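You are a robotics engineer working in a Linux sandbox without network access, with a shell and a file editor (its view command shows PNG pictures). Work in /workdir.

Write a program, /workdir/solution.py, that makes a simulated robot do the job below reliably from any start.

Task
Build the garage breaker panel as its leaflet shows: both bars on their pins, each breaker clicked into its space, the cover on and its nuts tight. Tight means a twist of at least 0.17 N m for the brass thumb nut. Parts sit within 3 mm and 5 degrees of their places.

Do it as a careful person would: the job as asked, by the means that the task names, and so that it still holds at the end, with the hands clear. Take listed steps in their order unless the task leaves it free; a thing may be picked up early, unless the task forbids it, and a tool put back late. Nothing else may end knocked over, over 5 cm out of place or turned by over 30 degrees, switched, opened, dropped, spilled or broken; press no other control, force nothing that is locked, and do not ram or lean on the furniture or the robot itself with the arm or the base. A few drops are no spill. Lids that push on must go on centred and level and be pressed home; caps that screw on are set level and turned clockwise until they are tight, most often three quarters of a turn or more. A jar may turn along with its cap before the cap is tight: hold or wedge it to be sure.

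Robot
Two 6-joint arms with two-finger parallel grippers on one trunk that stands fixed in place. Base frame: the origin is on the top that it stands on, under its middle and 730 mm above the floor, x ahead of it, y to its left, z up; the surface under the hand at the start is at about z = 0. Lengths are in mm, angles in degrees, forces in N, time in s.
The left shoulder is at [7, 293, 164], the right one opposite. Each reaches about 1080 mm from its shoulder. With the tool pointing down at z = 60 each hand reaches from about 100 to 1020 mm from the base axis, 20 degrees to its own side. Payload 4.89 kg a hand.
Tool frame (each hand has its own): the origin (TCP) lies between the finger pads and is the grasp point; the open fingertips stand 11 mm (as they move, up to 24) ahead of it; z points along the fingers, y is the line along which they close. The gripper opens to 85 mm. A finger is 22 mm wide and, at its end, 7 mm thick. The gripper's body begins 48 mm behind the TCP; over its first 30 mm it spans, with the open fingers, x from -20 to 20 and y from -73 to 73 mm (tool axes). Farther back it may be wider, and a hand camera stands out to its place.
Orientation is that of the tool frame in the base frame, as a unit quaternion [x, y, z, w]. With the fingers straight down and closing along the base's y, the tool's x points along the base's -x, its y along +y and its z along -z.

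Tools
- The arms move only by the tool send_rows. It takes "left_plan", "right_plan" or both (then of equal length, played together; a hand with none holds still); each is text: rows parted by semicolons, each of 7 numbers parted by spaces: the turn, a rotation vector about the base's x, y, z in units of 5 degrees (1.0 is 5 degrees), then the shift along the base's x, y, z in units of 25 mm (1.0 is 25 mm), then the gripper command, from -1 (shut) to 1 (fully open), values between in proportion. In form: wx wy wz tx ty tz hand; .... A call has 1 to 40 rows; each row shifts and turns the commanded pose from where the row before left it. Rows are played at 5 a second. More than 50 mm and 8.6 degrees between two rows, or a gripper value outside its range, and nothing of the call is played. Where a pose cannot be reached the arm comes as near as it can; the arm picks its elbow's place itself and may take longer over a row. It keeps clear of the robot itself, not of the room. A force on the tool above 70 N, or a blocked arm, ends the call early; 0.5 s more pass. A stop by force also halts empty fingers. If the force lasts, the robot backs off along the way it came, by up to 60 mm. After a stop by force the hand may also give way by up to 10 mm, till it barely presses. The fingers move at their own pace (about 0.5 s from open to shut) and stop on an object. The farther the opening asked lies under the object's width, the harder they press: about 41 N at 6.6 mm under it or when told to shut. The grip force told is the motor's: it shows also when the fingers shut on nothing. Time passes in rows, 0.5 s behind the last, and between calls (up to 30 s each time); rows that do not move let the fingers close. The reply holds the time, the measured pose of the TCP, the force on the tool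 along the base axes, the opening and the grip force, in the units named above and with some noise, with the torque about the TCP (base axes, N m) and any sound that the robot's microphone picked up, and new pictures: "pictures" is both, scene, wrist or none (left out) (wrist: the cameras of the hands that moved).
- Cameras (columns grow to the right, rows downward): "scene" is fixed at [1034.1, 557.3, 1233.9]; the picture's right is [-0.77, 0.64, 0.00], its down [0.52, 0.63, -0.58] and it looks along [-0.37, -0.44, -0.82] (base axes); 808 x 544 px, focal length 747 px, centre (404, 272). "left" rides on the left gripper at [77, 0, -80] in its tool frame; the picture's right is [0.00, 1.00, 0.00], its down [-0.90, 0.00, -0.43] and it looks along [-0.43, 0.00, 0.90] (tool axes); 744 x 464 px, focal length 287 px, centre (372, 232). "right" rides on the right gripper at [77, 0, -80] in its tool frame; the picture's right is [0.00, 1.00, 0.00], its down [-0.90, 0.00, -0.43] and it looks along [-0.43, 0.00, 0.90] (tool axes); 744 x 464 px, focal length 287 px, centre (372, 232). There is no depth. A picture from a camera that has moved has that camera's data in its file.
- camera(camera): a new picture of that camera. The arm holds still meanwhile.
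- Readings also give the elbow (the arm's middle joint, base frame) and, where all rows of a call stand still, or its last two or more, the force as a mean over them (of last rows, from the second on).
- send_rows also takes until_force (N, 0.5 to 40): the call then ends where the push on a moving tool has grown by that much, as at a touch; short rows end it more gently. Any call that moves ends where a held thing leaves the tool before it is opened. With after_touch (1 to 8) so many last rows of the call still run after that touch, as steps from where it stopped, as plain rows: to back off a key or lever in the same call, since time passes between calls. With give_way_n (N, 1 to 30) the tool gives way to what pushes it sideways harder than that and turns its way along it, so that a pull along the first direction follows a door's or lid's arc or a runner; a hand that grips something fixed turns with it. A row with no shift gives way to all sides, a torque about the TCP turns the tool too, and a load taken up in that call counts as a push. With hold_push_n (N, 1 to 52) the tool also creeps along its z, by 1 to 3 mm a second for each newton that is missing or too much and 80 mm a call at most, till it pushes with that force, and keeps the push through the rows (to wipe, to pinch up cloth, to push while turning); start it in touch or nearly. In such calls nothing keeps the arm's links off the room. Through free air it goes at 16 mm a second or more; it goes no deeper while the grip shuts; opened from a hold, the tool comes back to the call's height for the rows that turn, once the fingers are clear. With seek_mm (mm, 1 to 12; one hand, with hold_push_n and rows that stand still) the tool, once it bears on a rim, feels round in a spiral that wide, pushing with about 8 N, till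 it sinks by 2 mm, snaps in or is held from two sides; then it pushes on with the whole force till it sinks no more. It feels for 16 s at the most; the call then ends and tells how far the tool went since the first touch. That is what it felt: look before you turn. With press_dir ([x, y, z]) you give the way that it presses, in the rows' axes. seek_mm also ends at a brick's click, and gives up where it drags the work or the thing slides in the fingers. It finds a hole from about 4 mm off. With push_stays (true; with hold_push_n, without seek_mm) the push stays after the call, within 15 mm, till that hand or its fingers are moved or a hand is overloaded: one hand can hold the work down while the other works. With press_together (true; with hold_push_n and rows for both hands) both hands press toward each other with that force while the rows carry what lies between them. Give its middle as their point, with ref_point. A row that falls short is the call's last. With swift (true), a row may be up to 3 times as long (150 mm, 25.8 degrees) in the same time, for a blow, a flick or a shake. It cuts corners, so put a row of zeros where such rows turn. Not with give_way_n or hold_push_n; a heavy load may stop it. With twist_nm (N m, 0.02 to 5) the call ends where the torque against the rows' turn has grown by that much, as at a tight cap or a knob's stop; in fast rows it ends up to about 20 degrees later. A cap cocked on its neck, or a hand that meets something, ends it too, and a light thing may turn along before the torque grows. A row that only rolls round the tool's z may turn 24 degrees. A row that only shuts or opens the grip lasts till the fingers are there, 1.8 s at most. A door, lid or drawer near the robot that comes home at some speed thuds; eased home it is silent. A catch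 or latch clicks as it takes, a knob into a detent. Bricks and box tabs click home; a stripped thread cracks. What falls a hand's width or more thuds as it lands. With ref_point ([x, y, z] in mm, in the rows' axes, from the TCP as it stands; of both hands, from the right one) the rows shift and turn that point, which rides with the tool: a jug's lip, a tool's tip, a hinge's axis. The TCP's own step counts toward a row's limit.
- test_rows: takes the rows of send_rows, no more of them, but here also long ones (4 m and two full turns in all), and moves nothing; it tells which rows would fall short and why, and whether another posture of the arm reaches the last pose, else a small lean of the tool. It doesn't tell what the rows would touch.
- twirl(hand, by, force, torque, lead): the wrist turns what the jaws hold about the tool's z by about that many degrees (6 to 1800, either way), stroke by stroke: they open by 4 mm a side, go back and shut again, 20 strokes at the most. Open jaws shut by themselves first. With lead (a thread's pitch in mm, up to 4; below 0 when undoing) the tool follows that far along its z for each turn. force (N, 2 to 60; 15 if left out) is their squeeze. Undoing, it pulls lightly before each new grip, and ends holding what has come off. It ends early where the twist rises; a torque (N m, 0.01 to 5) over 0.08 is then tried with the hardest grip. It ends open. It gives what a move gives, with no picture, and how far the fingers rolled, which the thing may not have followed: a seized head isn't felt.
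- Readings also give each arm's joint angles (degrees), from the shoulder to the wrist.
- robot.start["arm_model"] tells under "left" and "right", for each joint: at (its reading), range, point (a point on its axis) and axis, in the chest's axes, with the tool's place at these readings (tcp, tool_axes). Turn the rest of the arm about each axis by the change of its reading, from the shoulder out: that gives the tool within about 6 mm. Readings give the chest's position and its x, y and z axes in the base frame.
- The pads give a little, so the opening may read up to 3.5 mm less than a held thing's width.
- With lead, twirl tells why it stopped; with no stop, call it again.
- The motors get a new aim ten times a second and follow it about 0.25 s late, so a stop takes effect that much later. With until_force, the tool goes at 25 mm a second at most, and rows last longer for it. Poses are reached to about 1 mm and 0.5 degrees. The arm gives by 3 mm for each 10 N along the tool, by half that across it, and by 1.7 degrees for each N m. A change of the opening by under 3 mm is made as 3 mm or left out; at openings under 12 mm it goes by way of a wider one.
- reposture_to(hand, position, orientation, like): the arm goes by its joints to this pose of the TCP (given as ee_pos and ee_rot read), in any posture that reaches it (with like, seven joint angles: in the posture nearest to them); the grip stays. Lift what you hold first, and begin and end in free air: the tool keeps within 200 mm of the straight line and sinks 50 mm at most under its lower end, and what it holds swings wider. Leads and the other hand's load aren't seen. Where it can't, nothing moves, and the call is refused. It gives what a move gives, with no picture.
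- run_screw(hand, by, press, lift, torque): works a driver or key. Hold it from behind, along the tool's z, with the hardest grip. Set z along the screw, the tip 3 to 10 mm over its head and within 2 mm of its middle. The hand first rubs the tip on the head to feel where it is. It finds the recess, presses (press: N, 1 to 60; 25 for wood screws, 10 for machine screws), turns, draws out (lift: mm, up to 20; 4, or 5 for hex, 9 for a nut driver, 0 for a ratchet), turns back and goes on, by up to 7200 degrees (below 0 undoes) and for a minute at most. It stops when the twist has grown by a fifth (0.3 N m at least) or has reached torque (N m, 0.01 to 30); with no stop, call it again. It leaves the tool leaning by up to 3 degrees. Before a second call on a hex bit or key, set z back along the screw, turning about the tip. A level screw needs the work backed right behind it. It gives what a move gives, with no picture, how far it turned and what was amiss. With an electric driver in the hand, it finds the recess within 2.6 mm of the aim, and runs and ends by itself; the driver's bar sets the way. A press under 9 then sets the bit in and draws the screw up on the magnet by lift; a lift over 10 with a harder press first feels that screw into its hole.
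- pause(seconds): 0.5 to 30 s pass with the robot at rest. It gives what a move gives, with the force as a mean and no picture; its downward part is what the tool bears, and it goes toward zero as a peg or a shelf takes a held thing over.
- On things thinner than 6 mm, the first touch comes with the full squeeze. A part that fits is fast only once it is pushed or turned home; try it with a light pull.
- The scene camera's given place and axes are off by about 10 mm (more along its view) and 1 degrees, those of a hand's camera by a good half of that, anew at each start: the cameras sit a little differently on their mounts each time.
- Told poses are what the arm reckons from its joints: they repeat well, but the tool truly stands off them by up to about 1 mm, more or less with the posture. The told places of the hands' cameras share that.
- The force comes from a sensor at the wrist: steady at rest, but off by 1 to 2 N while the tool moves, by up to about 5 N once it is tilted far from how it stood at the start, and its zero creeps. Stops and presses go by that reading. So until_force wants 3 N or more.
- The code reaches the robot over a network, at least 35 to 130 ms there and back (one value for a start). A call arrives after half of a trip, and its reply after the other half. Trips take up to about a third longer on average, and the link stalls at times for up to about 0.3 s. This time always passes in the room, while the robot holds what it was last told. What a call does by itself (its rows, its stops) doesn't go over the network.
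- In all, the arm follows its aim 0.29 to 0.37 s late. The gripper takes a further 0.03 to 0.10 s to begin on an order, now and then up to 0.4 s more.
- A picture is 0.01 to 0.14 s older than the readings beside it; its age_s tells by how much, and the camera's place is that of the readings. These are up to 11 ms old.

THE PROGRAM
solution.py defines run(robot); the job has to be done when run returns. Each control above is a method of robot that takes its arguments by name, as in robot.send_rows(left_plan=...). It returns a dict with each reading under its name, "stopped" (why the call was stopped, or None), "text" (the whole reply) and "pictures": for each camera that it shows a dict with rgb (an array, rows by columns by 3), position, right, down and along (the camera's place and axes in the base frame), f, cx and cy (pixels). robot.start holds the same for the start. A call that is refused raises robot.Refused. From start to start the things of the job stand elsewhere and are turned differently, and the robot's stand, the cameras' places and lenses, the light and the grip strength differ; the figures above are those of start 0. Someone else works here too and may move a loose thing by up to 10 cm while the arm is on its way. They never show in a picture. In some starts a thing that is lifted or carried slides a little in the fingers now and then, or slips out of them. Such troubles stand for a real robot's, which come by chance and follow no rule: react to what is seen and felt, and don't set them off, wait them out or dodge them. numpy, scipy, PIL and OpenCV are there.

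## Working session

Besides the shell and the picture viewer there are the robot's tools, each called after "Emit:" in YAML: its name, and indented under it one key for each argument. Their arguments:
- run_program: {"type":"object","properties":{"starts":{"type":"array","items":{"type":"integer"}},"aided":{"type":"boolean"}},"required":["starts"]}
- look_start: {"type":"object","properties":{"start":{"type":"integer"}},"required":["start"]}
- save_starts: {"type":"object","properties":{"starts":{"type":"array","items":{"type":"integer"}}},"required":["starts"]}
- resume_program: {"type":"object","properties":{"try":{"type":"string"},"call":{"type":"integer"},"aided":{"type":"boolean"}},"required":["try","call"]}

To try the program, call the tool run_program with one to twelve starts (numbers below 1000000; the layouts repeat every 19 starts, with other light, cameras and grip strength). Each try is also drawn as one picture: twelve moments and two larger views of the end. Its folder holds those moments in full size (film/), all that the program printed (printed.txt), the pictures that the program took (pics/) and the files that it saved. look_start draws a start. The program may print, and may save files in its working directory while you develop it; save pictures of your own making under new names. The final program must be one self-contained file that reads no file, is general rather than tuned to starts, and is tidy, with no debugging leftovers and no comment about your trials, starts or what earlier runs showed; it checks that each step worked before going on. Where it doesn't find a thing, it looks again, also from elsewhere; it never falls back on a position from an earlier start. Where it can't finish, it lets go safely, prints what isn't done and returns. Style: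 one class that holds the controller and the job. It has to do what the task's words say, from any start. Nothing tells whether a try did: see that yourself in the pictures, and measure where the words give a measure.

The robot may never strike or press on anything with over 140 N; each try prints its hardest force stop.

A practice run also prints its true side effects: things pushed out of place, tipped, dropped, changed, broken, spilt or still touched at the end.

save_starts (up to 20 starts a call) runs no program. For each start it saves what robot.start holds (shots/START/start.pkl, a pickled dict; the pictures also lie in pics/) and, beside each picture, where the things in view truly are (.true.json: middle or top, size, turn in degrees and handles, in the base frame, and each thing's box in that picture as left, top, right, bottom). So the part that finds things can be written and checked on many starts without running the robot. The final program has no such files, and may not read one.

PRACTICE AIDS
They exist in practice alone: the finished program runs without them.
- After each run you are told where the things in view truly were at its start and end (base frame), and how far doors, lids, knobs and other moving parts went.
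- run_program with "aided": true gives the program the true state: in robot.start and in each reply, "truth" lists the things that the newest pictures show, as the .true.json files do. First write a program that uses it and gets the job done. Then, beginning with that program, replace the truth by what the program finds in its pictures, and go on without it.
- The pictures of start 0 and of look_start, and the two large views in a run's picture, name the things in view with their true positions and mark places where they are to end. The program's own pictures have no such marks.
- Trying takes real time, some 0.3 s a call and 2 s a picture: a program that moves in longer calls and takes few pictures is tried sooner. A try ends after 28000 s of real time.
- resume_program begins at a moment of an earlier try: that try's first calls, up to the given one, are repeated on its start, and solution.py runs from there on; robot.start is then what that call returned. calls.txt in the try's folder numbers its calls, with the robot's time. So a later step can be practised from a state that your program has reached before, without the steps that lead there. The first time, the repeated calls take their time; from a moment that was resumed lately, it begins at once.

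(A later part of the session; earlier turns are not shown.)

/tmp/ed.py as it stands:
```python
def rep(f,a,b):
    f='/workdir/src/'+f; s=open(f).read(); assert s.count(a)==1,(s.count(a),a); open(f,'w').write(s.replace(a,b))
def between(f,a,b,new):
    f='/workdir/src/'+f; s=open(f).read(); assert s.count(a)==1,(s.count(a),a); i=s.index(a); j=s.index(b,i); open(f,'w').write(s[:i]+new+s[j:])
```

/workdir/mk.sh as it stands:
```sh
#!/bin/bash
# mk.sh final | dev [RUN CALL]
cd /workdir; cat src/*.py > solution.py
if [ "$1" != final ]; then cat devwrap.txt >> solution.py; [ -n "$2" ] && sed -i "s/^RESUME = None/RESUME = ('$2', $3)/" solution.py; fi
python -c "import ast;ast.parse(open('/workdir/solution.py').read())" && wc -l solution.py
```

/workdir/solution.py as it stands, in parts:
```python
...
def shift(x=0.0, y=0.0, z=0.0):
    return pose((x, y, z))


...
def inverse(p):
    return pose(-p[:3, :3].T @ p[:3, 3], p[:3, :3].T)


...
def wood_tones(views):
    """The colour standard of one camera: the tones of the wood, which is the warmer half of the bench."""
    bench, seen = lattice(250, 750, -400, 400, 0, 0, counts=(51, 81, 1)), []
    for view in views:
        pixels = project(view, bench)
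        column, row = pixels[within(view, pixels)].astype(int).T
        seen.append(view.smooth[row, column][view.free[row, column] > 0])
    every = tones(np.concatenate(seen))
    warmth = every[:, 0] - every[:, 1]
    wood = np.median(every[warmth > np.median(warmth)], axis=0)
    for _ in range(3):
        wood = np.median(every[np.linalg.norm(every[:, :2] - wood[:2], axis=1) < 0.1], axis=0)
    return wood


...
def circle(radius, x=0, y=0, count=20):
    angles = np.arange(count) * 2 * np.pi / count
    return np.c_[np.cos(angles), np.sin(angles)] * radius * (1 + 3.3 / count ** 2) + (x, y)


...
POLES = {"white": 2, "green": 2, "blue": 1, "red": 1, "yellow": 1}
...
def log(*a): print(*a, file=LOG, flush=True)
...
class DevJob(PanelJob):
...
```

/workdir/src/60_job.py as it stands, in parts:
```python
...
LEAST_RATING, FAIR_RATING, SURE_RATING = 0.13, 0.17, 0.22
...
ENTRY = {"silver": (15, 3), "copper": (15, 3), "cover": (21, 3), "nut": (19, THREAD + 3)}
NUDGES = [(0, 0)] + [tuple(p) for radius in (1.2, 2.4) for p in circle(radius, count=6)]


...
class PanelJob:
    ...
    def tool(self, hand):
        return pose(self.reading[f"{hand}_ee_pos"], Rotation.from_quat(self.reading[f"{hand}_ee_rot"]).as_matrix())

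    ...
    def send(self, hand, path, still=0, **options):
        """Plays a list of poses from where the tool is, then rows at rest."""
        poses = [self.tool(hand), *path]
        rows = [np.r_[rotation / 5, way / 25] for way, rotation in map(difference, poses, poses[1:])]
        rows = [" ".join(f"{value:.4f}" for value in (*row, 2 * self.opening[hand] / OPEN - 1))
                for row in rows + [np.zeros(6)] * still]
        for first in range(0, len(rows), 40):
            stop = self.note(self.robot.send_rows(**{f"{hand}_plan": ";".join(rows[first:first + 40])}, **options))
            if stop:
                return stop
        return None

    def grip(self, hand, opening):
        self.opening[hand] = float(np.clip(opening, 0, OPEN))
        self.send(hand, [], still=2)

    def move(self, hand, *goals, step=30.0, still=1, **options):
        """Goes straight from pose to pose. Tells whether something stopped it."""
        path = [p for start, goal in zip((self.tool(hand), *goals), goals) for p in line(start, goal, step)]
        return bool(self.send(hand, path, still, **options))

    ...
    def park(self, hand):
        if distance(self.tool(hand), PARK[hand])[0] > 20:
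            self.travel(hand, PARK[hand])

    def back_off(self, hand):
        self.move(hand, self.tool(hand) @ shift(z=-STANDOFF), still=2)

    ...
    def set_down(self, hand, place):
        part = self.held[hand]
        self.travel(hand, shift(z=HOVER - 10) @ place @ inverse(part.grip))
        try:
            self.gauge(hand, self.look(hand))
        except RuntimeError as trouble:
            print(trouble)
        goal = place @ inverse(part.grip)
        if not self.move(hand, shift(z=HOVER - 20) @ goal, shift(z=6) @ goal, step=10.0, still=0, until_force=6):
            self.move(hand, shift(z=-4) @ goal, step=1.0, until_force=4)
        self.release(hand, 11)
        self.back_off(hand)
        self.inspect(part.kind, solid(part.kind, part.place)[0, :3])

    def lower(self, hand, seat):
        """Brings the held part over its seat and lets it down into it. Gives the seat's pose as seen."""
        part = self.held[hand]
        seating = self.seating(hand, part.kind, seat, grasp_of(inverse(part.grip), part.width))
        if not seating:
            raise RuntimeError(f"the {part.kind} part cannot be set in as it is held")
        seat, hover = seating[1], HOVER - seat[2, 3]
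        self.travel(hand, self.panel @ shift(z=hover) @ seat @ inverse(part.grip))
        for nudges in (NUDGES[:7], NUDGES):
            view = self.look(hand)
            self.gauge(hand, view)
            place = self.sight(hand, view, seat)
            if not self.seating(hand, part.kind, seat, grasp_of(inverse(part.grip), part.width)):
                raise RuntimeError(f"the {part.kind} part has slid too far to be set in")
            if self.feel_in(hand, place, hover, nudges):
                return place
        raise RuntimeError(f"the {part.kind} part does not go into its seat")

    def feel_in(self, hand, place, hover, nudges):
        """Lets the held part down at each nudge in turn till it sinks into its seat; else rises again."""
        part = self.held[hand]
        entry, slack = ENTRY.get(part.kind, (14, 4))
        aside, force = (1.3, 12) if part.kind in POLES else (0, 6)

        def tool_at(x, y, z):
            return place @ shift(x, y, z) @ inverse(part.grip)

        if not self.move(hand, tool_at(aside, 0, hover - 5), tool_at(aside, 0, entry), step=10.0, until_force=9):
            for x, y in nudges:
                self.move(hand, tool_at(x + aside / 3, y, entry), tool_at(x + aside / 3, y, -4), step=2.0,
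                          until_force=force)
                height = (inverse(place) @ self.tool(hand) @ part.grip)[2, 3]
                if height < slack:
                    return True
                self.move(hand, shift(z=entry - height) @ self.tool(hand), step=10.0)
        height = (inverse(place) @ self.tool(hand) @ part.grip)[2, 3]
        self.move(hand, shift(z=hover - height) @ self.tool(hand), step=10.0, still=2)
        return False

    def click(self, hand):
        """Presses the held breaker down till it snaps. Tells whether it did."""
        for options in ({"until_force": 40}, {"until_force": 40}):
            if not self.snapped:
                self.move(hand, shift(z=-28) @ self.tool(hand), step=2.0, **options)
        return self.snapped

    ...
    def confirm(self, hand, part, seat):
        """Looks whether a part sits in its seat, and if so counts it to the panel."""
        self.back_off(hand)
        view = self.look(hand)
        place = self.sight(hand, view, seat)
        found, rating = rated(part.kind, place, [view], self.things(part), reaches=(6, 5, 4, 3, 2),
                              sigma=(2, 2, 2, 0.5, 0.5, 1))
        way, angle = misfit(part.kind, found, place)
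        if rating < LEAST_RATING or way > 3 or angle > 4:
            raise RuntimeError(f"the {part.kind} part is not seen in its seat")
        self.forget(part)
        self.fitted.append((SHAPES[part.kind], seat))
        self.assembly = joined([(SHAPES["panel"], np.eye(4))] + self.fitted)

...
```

```bash
cd /workdir && cat ed.py && cat > /tmp/t.py <<'E'
from ed import *
F='src/60_job.py'
rep(F,'''NUDGES = [(0, 0)] + [tuple(p) for radius in (1.2, 2.4) for p in circle(radius, count=6)]
''','')
rep(F,"        for nudges in (NUDGES[:7], NUDGES):\n","        for _ in range(3):\n")
rep(F,"self.feel_in(hand, place, hover, nudges)","self.feel_in(hand, place, hover)")
between(F,"    def feel_in(","    def click(",'''    def feel_in(self, hand, place, hover):
        """Lets the held part down into its seat, and feels round for it if need be; else rises again."""
        part = self.held[hand]
        entry, slack = ENTRY.get(part.kind, (14, 5.5))
        aside, force = (1.3, 12) if part.kind in POLES else (0, 6)

        def tool_at(x, z):
            return place @ shift(x, 0, z) @ inverse(part.grip)

        def height():
            return (inverse(place) @ self.tool(hand) @ part.grip)[2, 3]

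        if not self.move(hand, tool_at(aside, hover - 5), tool_at(aside, entry), step=10.0, until_force=9):
            self.move(hand, tool_at(aside / 3, entry), tool_at(aside / 3, -4), step=2.0, until_force=force)
            if height() > slack:
                self.send(hand, [], still=3, hold_push_n=max(8, force), seek_mm=3.5, press_dir=[0, 0, -1])
            if height() < slack:
                return True
        self.move(hand, shift(z=hover - height()) @ self.tool(hand), step=10.0, still=2)
        return False

''')
rep(F,'''        for options in ({"until_force": 40}, {"until_force": 40}):
            if not self.snapped:
                self.move(hand, shift(z=-28) @ self.tool(hand), step=2.0, **options)''','''        for _ in range(2):
            if not self.snapped:
                self.move(hand, shift(z=-28) @ self.tool(hand), step=2.0, until_force=40)''')
E
python - < /tmp/t.py; grep -n "def click" -A8 src/60_job.py; ./mk.sh dev 016_start22 48 && cat >> solution.py <<'E'
import random
_feel = DevJob.feel_in
def feel_in(s, hand, place, hover):
    part = s.held[hand]
    first = not getattr(part, "tried", 0); part.tried = 1
    a = random.Random(SPY.n).uniform(0, 6.28); r = first * (2.5 if part.kind not in POLES else 3.2)
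    x, y = r * np.cos(a), r * np.sin(a)
    if part.kind in POLES: x = abs(x)
    t = s.reading["clock"]
    ok = _feel(s, hand, place @ shift(x, y), hover)
    print(part.kind, np.array([x, y]), ok, (inverse(place) @ s.tool(hand) @ part.grip)[:3, 3], "%.0fs" % (s.reading["clock"] - t), (s.reading["stopped"] or "")[:150])
    return ok
DevJob.feel_in = feel_in
E
```

```text
def rep(f,a,b):
    f='/workdir/src/'+f; s=open(f).read(); assert s.count(a)==1,(s.count(a),a); open(f,'w').write(s.replace(a,b))
def between(f,a,b,new):
    f='/workdir/src/'+f; s=open(f).read(); assert s.count(a)==1,(s.count(a),a); i=s.index(a); j=s.index(b,i); open(f,'w').write(s[:i]+new+s[j:])
639:    def click(self, hand):
640-        """Presses the held breaker down till it snaps. Tells whether it did."""
641-        for options in ({"until_force": 40}, {"until_force": 40}):
642-            if not self.snapped:
643-                self.move(hand, shift(z=-28) @ self.tool(hand), step=2.0, **options)
644-        return self.snapped
645-
646-    def tighten(self, hand, place):
647-        """Screws down the nut that sits on its stud between the open fingers."""
2034 solution.pyTraceback (most recent call last):
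  File "<stdin>", line 3, in <module>
  File "/workdir/ed.py", line 2, in rep
    f='/workdir/src/'+f; s=open(f).read(); assert s.count(a)==1,(s.count(a),a); open(f,'w').write(s.replace(a,b))
                           ~~~~^^^
FileNotFoundError: [Errno 2] No such file or directory: '/workdir/src/src/60_job.py'
```

Emit:
resume_program:
  try: "016_start22"
  call: 48
  aided: true

```text
start 22: the program ran to its end; ended at 127 s after 8 calls; force stops 0; side effects: panel neutral is still touched; picture: runs/021_start22/film.png
truly, at the start (base frame, mm): garage breaker panel middle [482.0, 26.0, 47.0], turned 89.0 degrees; neutral bar middle [403.0, -278.0, 26.0], turned 89.0 degrees; ground bar middle [453.0, -279.0, 26.0], turned 89.0 degrees; panel cover middle [546.0, 330.0, 34.0], turned 179.0 degrees; white double breaker middle [647.0, -238.0, 45.0], turned 89.0 degrees; blue breaker middle [431.0, -180.0, 21.0], turned -100.0 degrees; red breaker middle [602.0, -362.0, 21.0], turned -15.0 degrees; blue breaker middle [543.0, -254.0, 21.0], turned -106.0 degrees; yellow breaker middle [716.0, -334.0, 19.0], turned -1.0 degrees; green double breaker middle [535.0, -174.0, 45.0], turned 89.0 degrees; red breaker middle [351.0, -308.0, 17.0], turned 179.0 degrees; blue breaker middle [626.0, -54.0, 21.0], turned -21.0 degrees; red breaker middle [517.0, -350.0, 21.0], turned -99.0 degrees; blue breaker middle [725.0, -189.0, 18.0], turned -1.0 degrees; brass thumb nut middle [634.0, -180.0, 19.0], turned -49.0 degrees; brass thumb nut middle [711.0, 35.0, 19.0], turned -55.0 degrees
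truly, at the end (base frame, mm): garage breaker panel middle [482.0, 26.0, 47.0], turned 89.0 degrees; neutral bar middle [422.0, 25.0, 113.0], turned 89.0 degrees; ground bar middle [453.0, -279.0, 26.0], turned 89.0 degrees; panel cover middle [546.0, 330.0, 34.0], turned 179.0 degrees; white double breaker middle [647.0, -238.0, 45.0], turned 89.0 degrees; blue breaker middle [431.0, -180.0, 21.0], turned -98.0 degrees; red breaker middle [602.0, -362.0, 21.0], turned -11.0 degrees; blue breaker middle [543.0, -254.0, 21.0], turned -104.0 degrees; yellow breaker middle [716.0, -334.0, 19.0], turned -1.0 degrees; green double breaker middle [535.0, -174.0, 45.0], turned 89.0 degrees; red breaker middle [351.0, -308.0, 17.0], turned 179.0 degrees; blue breaker middle [626.0, -54.0, 21.0], turned -16.0 degrees; red breaker middle [517.0, -350.0, 21.0], turned -96.0 degrees; blue breaker middle [725.0, -189.0, 18.0], turned -1.0 degrees; brass thumb nut middle [634.0, -180.0, 19.0], turned -49.0 degrees; brass thumb nut middle [711.0, 35.0, 19.0], turned -55.0 degrees
 last):
  File "solution.py", line 2031, in run
    try: J.build()
         ~~~~~~~^^
  File "solution.py", line 1924, in build
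    self.install(*STEPS[len(self.fitted)])
    ~~~~~~~~~~~~^^^^^^^^^^^^^^^^^^^^^^^^^^
  File "solution.py", line 1911, in install
    if self.advance(kind, seat):
       ~~~~~~~~~~~~^^^^^^^^^^^^
  File "solution.py", line 2017, in advance
    try: return super().advance(kind, seat)
                ~~~~~~~~~~~~~~~^^^^^^^^^^^^
  File "solution.py", line 1862, in advance
    part, seated = plan.part, self.carry_out(plan, seat)
                              ~~~~~~~~~~~~~~^^^^^^^^^^^^
  File "solution.py", line 1832, in carry_out
    place = self.lower(hand, seat)
  File "solution.py", line 1725, in lower
    if self.feel_in(hand, place, hover, nudges):
       ~~~~~~~~~~~~^^^^^^^^^^^^^^^^^^^^^^^^^^^^
TypeError: feel_in() takes 4 positional arguments but 5 were given

calls 56 clock 126.6 real 11 cpu 1
```

```bash
cd /workdir && tail -15 solution.py > /tmp/probe.txt && sed -i "s#F='src/60_job.py'#F='60_job.py'#" /tmp/t.py && python - < /tmp/t.py && ./mk.sh dev 016_start22 48 && sed -n '/^import random/,$p' /tmp/probe.txt >> solution.py && tail -14 solution.py | head -4
```

```text
2033 solution.py
    print("calls", SPY.n, "clock", J.reading["clock"], "real %.0f" % (time.time() - t), "cpu %.0f" % time.process_time())
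import random
_feel = DevJob.feel_in
def feel_in(s, hand, place, hover):
```

Emit:
resume_program:
  try: "016_start22"
  call: 48
  aided: true

```text
start 22: the program ran to its end; ended at 1512 s after 374 calls; force stops 0; side effects: none; picture: runs/022_start22/film.png
truly, at the start (base frame, mm): garage breaker panel middle [482.0, 26.0, 47.0], turned 89.0 degrees; neutral bar middle [403.0, -278.0, 26.0], turned 89.0 degrees; ground bar middle [453.0, -279.0, 26.0], turned 89.0 degrees; panel cover middle [546.0, 330.0, 34.0], turned 179.0 degrees; white double breaker middle [647.0, -238.0, 45.0], turned 89.0 degrees; blue breaker middle [431.0, -180.0, 21.0], turned -100.0 degrees; red breaker middle [602.0, -362.0, 21.0], turned -15.0 degrees; blue breaker middle [543.0, -254.0, 21.0], turned -106.0 degrees; yellow breaker middle [716.0, -334.0, 19.0], turned -1.0 degrees; green double breaker middle [535.0, -174.0, 45.0], turned 89.0 degrees; red breaker middle [351.0, -308.0, 17.0], turned 179.0 degrees; blue breaker middle [626.0, -54.0, 21.0], turned -21.0 degrees; red breaker middle [517.0, -350.0, 21.0], turned -99.0 degrees; blue breaker middle [725.0, -189.0, 18.0], turned -1.0 degrees; brass thumb nut middle [634.0, -180.0, 19.0], turned -49.0 degrees; brass thumb nut middle [711.0, 35.0, 19.0], turned -55.0 degrees
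truly, at the end (base frame, mm): garage breaker panel middle [483.0, 26.0, 47.0], turned 89.0 degrees; panel cover middle [483.0, 24.0, 74.0], turned 89.0 degrees; white double breaker middle [481.0, -71.0, 55.0], turned 88.0 degrees; blue breaker middle [484.0, 94.0, 55.0], turned 89.0 degrees; red breaker middle [482.0, -23.0, 55.0], turned 89.0 degrees; blue breaker middle [481.0, -42.0, 55.0], turned 89.0 degrees; yellow breaker middle [482.0, 16.0, 55.0], turned 89.0 degrees; green double breaker middle [483.0, 45.0, 55.0], turned 89.0 degrees; red breaker middle [484.0, 113.0, 55.0], turned 89.0 degrees; blue breaker middle [482.0, -3.0, 55.0], turned 89.0 degrees; red breaker middle [483.0, 74.0, 55.0], turned 89.0 degrees; blue breaker middle [484.0, 132.0, 55.0], turned 89.0 degrees; brass thumb nut middle [412.0, -106.0, 73.0], turned -55.0 degrees; brass thumb nut middle [553.0, 158.0, 73.0], turned -99.0 degrees; brass thumb nut middle [548.0, -108.0, 73.0], turned 86.0 degrees; brass thumb nut middle [417.0, 160.0, 73.0], turned 46.0 degrees
3 (right hand): it sank and bears again, or is held from two sides; the commanded pose is now the measured one
blue [0.1 3.2] True [0.2 0.4 1.1] 9s stopped in row 3 (left hand): it sank and bears again, or is held from two sides; the commanded pose is now the measured one
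red [1.3 2.9] True [0.4 0.6 0.6] 7s 
blue [0.9 3.1] True [-0.3 -0.6  1. ] 11s stopped in row 3 (left hand): it sank and bears again, or is held from two sides; the commanded pose is now the measured one
yellow [ 3. -1.] True [-0.5  0.1  0.6] 12s stopped in row 3 (left hand): it sank and bears again, or is held from two sides; the commanded pose is now the measured one
green [ 1.3 -2.9] True [-0.  -0.   1.1] 13s stopped in row 3 (right hand): it sank and bears again, or is held from two sides; the commanded pose is now the measured one
red [ 3.1 -0.8] True [-1.9  0.   2.9] 14s stopped in row 3 (left hand): it sank and bears again, or is held from two sides; the commanded pose is now the measured one
blue [ 1.2 -3. ] True [-0.7 -0.1  0.5] 10s stopped in row 3 (left hand): it sank and bears again, or is held from two sides; the commanded pose is now the measured one
red [ 1.2 -3. ] True [-0.5  0.1 -0. ] 9s stopped in row 3 (left hand): it sank and bears again, or is held from two sides; the commanded pose is now the measured one
blue [ 2.9 -1.3] True [-0.5 -0.4  0.6] 12s stopped in row 3 (left hand): it sank and bears again, or is held from two sides; the commanded pose is now the measured one
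cover [2.5 0.5] True [-0.6  0.6 -0.8] 9s stopped in row 3 (left hand): it sank and bears again, or is held from two sides; the commanded pose is now the measured one
nut [-0.8 -2.4] True [-1.6 -1.6  6.6] 4s stopped in row 9 (right hand): the force on the tool changed by as much as was asked; the commanded pose now lies on the row's line, as far along as t
Setback: the nut was not tightened: it has come off its thread and is still held.
nut [1.8 1.8] True [1.5 0.5 6.2] 4s stopped in row 9 (left hand): the force on the tool changed by as much as was asked; the commanded pose now lies on the row's line, as far along as th
nut [-1.2 -2.2] True [ 0.1 -0.8  6.6] 10s stopped in row 3 (left hand): it sank and bears again, or is held from two sides; the commanded pose is now the measured one
nut [ 1.1 -2.2] True [1.  0.6 6. ] 8s stopped in row 3 (left hand): it sank and bears again, or is held from two sides; the commanded pose is now the measured one
The panel is built.
calls 422 clock 1512.5 real 1832 cpu 30
```

```bash
cd /workdir && cat runs/022_start22/printed.txt | cut -c1-220
```

```text
silver [ 2.4 -0.5] True [1.2 0.1 0.9] 8s stopped in row 3 (right hand): it sank and bears again, or is held from two sides; the commanded pose is now the measured one
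copper [ 2.1 -1.3] True [ 1.1 -0.4  0.6] 8s stopped in row 3 (right hand): it sank and bears again, or is held from two sides; the commanded pose is now the measured one
white [ 0.4 -3.2] True [ 1.  -0.1  1. ] 12s stopped in row 3 (right hand): it sank and bears again, or is held from two sides; the commanded pose is now the measured one
blue [0.1 3.2] True [0.2 0.4 1.1] 9s stopped in row 3 (left hand): it sank and bears again, or is held from two sides; the commanded pose is now the measured one
red [1.3 2.9] True [0.4 0.6 0.6] 7s 
blue [0.9 3.1] True [-0.3 -0.6  1. ] 11s stopped in row 3 (left hand): it sank and bears again, or is held from two sides; the commanded pose is now the measured one
yellow [ 3. -1.] True [-0.5  0.1  0.6] 12s stopped in row 3 (left hand): it sank and bears again, or is held from two sides; the commanded pose is now the measured one
green [ 1.3 -2.9] True [-0.  -0.   1.1] 13s stopped in row 3 (right hand): it sank and bears again, or is held from two sides; the commanded pose is now the measured one
red [ 3.1 -0.8] True [-1.9  0.   2.9] 14s stopped in row 3 (left hand): it sank and bears again, or is held from two sides; the commanded pose is now the measured one
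blue [ 1.2 -3. ] True [-0.7 -0.1  0.5] 10s stopped in row 3 (left hand): it sank and bears again, or is held from two sides; the commanded pose is now the measured one
red [ 1.2 -3. ] True [-0.5  0.1 -0. ] 9s stopped in row 3 (left hand): it sank and bears again, or is held from two sides; the commanded pose is now the measured one
blue [ 2.9 -1.3] True [-0.5 -0.4  0.6] 12s stopped in row 3 (left hand): it sank and bears again, or is held from two sides; the commanded pose is now the measured one
cover [2.5 0.5] True [-0.6  0.6 -0.8] 9s stopped in row 3 (left hand): it sank and bears again, or is held from two sides; the commanded pose is now the measured one
nut [-0.8 -2.4] True [-1.6 -1.6  6.6] 4s stopped in row 9 (right hand): the force on the tool changed by as much as was asked; the commanded pose now lies on the row's line, as far along as t
Setback: the nut was not tightened: it has come off its thread and is still held.
nut [1.8 1.8] True [1.5 0.5 6.2] 4s stopped in row 9 (left hand): the force on the tool changed by as much as was asked; the commanded pose now lies on the row's line, as far along as th
nut [-1.2 -2.2] True [ 0.1 -0.8  6.6] 10s stopped in row 3 (left hand): it sank and bears again, or is held from two sides; the commanded pose is now the measured one
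nut [ 1.1 -2.2] True [1.  0.6 6. ] 8s stopped in row 3 (left hand): it sank and bears again, or is held from two sides; the commanded pose is now the measured one
The panel is built.
calls 422 clock 1512.5 real 1832 cpu 30
```

```bash
cd /workdir && awk '/step 13 nut/,/step 14 nut/' runs/022_start22/log.txt | grep -v "rated gauge" | cut -c1-330 | grep -v "survey" | head -60; grep -h "twirl" runs/01[3-9]_start*/log.txt | sed -E 's/.* w [0-9.]+ //; s/clock:.*//' | cut -c1-110 | sort | uniq -c
```

```text
PLAN call 309 step 13 nut nut right  cost 0.8 part [ 633.7 -181.3   12.    -0.     0.   -14.9] w 24.5 tilt 0
310 738 carry_out>pick>park>travel  l 15  [450.1 409.8 379.6] F [ 0.4 -0.6  0.4] M 0.09 0.05 0.02 w 12.9 
311 741 carry_out>pick>travel  r 12  [ 633.3 -181.7  119.7] F [-0.6  0.2  0.3] M -0.02 -0.11 -0.01 w 35.3 
312 carry_out>pick>look CAM r
     rated review nut 0.33 moved [-0.1  0.2  0.   0.   0.   0.6] truth-est [ 0.4  1.1 -0. ]
313 745 carry_out>pick>take  r 10 7 [ 634.2 -181.2   39.9] F [0.4 0.1 0.1] M -0.01 0.06 -0.01 w 35.3 
314 746 carry_out>pick>take>grip  r 2  [ 634.3 -181.2   40.1] F [ 0.2 -0.3  0.4] M -0.02 0.01 -0.02 w 23.2 
315 748 carry_out>lift  r 3 18 [ 634.  -181.2   54.7] F [ 0.3  0.6 -0.9] M -0.08 0.03 -0.03 w 23.2 
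316 750 carry_out>lift  r 6  [ 634.5 -181.4  135. ] F [ 0.4  0.2 -0.4] M -0.04 0.05 -0.02 w 23.2 
317 752 carry_out>lower>travel  r 11  [ 413.3 -107.3  134.8] F [0.8 0.  0.1] M 0.01 0.10 -0.04 w 23.2 
318 carry_out>lower>look CAM r
     gauge nut moved(tool axes) [ 0.2 -0.  -0.6 -0.   0.3  0. ] truth-est [ 0.4  0.7 -0.3]
     fit sight 74 0.33 moved [ 1.3  0.9  0.  -0.  -0.   0.1]
     fit sight 1 0.43 moved [ 0.5  1.   0.  -0.   0.  -0. ]
319 754 carry_out>lower>feel_in  r 4 9 [ 414.6 -108.   113.8] F [0.1 0.1 0. ] M -0.01 0.00 -0.03 w 23.2 
320 757 carry_out>lower>feel_in  r 14 6 [ 413.8 -106.7  100.4] F [-0.7  0.3  0.8] M -0.01 0.01 0.00 w 23.2 stopped in row 9 (right hand): the force on the tool changed by as much as was asked; the commanded pose now lies on the row's line, as far along as t
321 758 carry_out>release>grip  r 2  [ 414.6 -107.2  100.4] F [0.3 0.1 0.2] M -0.01 0.03 -0.02 w 34.6 
322 759 tighten  r 2  [ 414.5 -105.7  100.8] F [ 0.2  0.2 -0.2] M -0.03 0.01 -0.02 w 34.6 
323 810 tighten twirl r 1  [ 412.9 -107.   100.3] F [ 0.7 -0.4 -0.2] M 0.06 0.08 -0.03 w 35.3  clock: 810.1 left_ee_pos: [450.3, 409.6, 379.5] left_ee_rot: [0.001, 1.0, 0.0, -0.003] left_contact_force: [0.7, -0.5, 0.2] left_mean force: [0.43, -0.49, 0.35] left_torque: [0.08, 0.1, 0.02] left_grip_width: 12.9 left_gripper_force: 0
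324 814 tighten  r 16  [ 414.7 -106.1  100.3] F [ 0.  -0.3 -0.1] M 0.02 0.00 -0.02 w 35.3 
325 866 tighten twirl r 1  [ 413.4 -107.    97.5] F [ 0.2  0.1 -0.2] M -0.02 0.02 -0.02 w 37.6  clock: 866.4 left_ee_pos: [450.3, 409.7, 379.6] left_ee_rot: [0.001, 1.0, 0.0, -0.003] left_contact_force: [0.4, -0.6, 0.4] left_mean force: [0.39, -0.5, 0.37] left_torque: [0.1, 0.05, 0.02] left_grip_width: 12.9 left_gripper_force: 0
326 870 tighten  r 16  [ 414.8 -105.8   97.4] F [ 0.4  0.5 -0.1] M -0.07 0.03 -0.01 w 34.6 
327 899 tighten twirl r 1  [ 413.5 -106.7   96.4] F [0.5 0.2 0.1] M -0.03 0.05 -0.02 w 23.2 it has come off its thread and is still held clock: 898.6 left_ee_pos: [450.3, 409.7, 379.6] left_ee_rot: [0.001, 1.0, 0.0, -0.003] left_contact_force: [0.5, -0.4, 0.7] left_torque: [0.07, 0.06, 0.02] left_grip_width: 12.9 left_gripper_fo
SETBACK the nut was not tightened: it has come off its thread and is still held
328 900 let_go>back_off  r 5  [ 412.3 -106.4  176.6] F [ 0.3  0.5 -0.4] M -0.05 0.03 -0.02 w 34.6  heard: snap
329 903 let_go>park>travel  r 12  [ 450.4 -409.6  379.7] F [0.5 0.8 0.1] M -0.10 0.07 -0.01 w 34.6 
     rated review nut 0.43 moved [-0.  -0.2 -0.3  0.  -0.   0.2] truth-est 
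     rated review nut 0.42 moved [-0.1  0.  -0.2  0.   0.  -1.1] truth-est 
     rated review nut 0.41 moved [-0.2 -0.1 -0.3  0.  -0.  -0.3] truth-est 
     rated review nut 0.25 moved [ 0.7  0.5 -0.1 -0.   0.   1.1] truth-est 
     rated review nut 0.43 moved [ 0.   0.  -0.3  0.  -0.   0.1] truth-est 
     rated review nut 0.42 moved [ 0.  -0.  -0.2  0.   0.  -1.2] truth-est 
     rated review nut 0.41 moved [ 0.   0.  -0.3  0.  -0.  -0.1] truth-est 
     rated review nut 0.25 moved [-0.  -0.  -0.1 -0.  -0.   0.7] truth-est 
     rated take_stock nut 0.25 moved [ 0.1  0.2 -2.3 -0.1 -0.   0. ] truth-est 
STOCK leaflet [311.4 111.5   0.    0.   -0.   79.7] panel [483.1  24.8  12.   -0.    0.   89.2] missing {}
356 954 revisit>travel  r 11  [ 413.3 -107.6  174. ] F [0.5 0.1 0.3] M -0.01 0.06 -0.02 w 35.0 
357 revisit>look CAM r
     fit sight 74 0.47 moved [-0.1  1.  -0.  -0.  -0.  -0.2]
358 955 tighten  r 4  [ 413.4 -106.5  100.5] F [0.4 0.6 0. ] M -0.07 0.05 -0.01 w 35.0 
359 971 tighten twirl r 1  [ 413.6 -106.9  100.5] F [1.2 0.6 0.6] M -0.08 0.15 -0.03 w 37.2 the twist at the wrist rose to the torque asked for clock: 971.0 left_ee_pos: [450.4, 410.2, 380.6] left_ee_rot: [0.001, 1.0, -0.001, -0.001] left_contact_force: [-0.1, -0.5, -0.1] left_mean force: [0.13, -0.5, -0.25] left_torque: [0.08, 
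360 973 confirm>back_off  r 5  [ 413.5 -106.6  180.6] F [ 0.7  0.8 -0.3] M -0.10 0.10 -0.03 w 34.6 
361 confirm>look CAM r
     fit sight 74 0.51 moved [-0.4 -0.4 -0.1 -0.  -0.  -0. ]
     rated confirm nut 0.26 moved [-0.1  0.4  0.9  0.  -0.   0. ] truth-est [ 0.3  1.2 -1.2]
PLAN call 361 step 14 nut nut left  cost 0.7 part [652.7 186.5  12.    0.   -0.    6.7] w 24.5 tilt 0
    166  
     83 the twist at the wrist rose to the torque asked for 
```

```bash
cd /workdir && cat > /tmp/t.py <<'E'
import glob,re,collections,numpy as np
S=collections.defaultdict(list)
for f in sorted(glob.glob('runs/0[12][0-9]_start*/log.txt')):
    if int(f[5:8])<14: continue
    for l in open(f):
        m=re.match(r'\s+rated (confirm|review) (\w+) ([\d.]+) moved \[(.*?)\] truth-est (\[.*\])',l)
        if m:
            k='breaker' if m[2] in('white','green','blue','red','yellow') else m[2]
            S[m[1],k].append((float(m[3]),np.linalg.norm([float(x) for x in m[4].split()[:3]]),f[5:-8]))
        m=re.match(r'\s+fit sight (\d+) ([\d.]+) moved \[(.*?)\]',l)
        if m and int(m[1])>1: S['sight','cover' if int(m[1])>70 else 'open'].append((float(m[2]),np.linalg.norm([float(x) for x in m[3].split()[:3]]),f[5:-8]))
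for k,v in sorted(S.items()):
    r=np.array([x[:2] for x in v]); print(k,len(v),'rating',np.percentile(r[:,0],[0,2,10,50]).round(2),'moved',np.percentile(r[:,1],[50,90,98,100]).round(1),[(x[0],x[2]) for x in sorted(v)[:3]])
E
python - < /tmp/t.py
```

```text
('confirm', 'breaker') 199 rating [0.29 0.33 0.38 0.46] moved [1.1 1.6 1.9 2.2] [(0.29, '019_start55'), (0.29, '016_start31'), (0.3, '016_start36')]
('confirm', 'copper') 22 rating [0.44 0.44 0.45 0.5 ] moved [0.8 1.3 1.4 1.5] [(0.44, '016_start34'), (0.44, '016_start31'), (0.45, '014_start5')]
('confirm', 'cover') 19 rating [0.43 0.46 0.5  0.54] moved [1.2 1.5 1.6 1.6] [(0.43, '019_start44'), (0.5, '016_start36'), (0.5, '022_start22')]
('confirm', 'nut') 64 rating [0.17 0.18 0.21 0.26] moved [1.  1.4 1.6 1.7] [(0.17, '014_start0'), (0.18, '016_start31'), (0.19, '016_start35')]
('confirm', 'silver') 23 rating [0.01 0.21 0.49 0.56] moved [0.7 1.4 1.9 2.2] [(0.01, '014_start7'), (0.47, '016_start28'), (0.49, '019_start55')]
('review', 'breaker') 708 rating [0.   0.35 0.46 0.61] moved [0.6 1.2 1.8 4.1] [(0.0, '014_start0'), (0.0, '014_start2'), (0.25, '014_start8')]
('review', 'copper') 64 rating [0.3  0.31 0.36 0.43] moved [0.5 1.  1.3 1.3] [(0.3, '019_start46'), (0.3, '016_start31'), (0.32, '016_start34')]
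('review', 'cover') 19 rating [0.61 0.61 0.62 0.65] moved [0.6 0.9 1.5 1.8] [(0.61, '016_start36'), (0.62, '016_start31'), (0.62, '014_start2')]
('review', 'nut') 280 rating [0.08 0.13 0.26 0.34] moved [0.6 1.4 2.2 3.6] [(0.08, '019_start49'), (0.09, '019_start49'), (0.1, '019_start49')]
('review', 'silver') 40 rating [0.31 0.33 0.4  0.46] moved [0.7 1.3 1.5 1.6] [(0.31, '016_start36'), (0.33, '019_start55'), (0.38, '014_start7')]
('sight', 'cover') 145 rating [0.31 0.32 0.38 0.47] moved [0.8 1.4 1.7 1.8] [(0.31, '016_start31'), (0.31, '016_start34'), (0.31, '016_start36')]
('sight', 'open') 528 rating [0.37 0.41 0.45 0.52] moved [0.8 1.3 1.7 2. ] [(0.37, '016_start36'), (0.38, '016_start34'), (0.38, '016_start31')]
```

```bash
cd /workdir && cat > /tmp/t.py <<'E'
from ed import *
F='60_job.py'
rep(F,'''            if stop:
                if "torque asked" not in stop:
                    raise RuntimeError(f"the nut was not tightened: {stop}")
                return
''','''            self.grip(hand, self.opening[hand])
            if stop and "torque asked" in stop:
                return
''')
rep(F,"        if rating < LEAST_RATING or way > 3 or angle > 4:","        if rating < (0.6 if part.kind == \"nut\" else 1) * LEAST_RATING or way > 3 or angle > 4:")
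rep(F,'''                self.back_off(hand)
            self.park(hand)

    def install''','''                self.grip(hand, self.opening[hand])
                self.back_off(hand)
            self.park(hand)

    def install''')
E
python - < /tmp/t.py && ./mk.sh dev; df -h /workdir | tail -1; du -sh runs
```

```text
2033 solution.py
/dev/vda        252G  8.5G   73G  11% /
6.8G	runs
```

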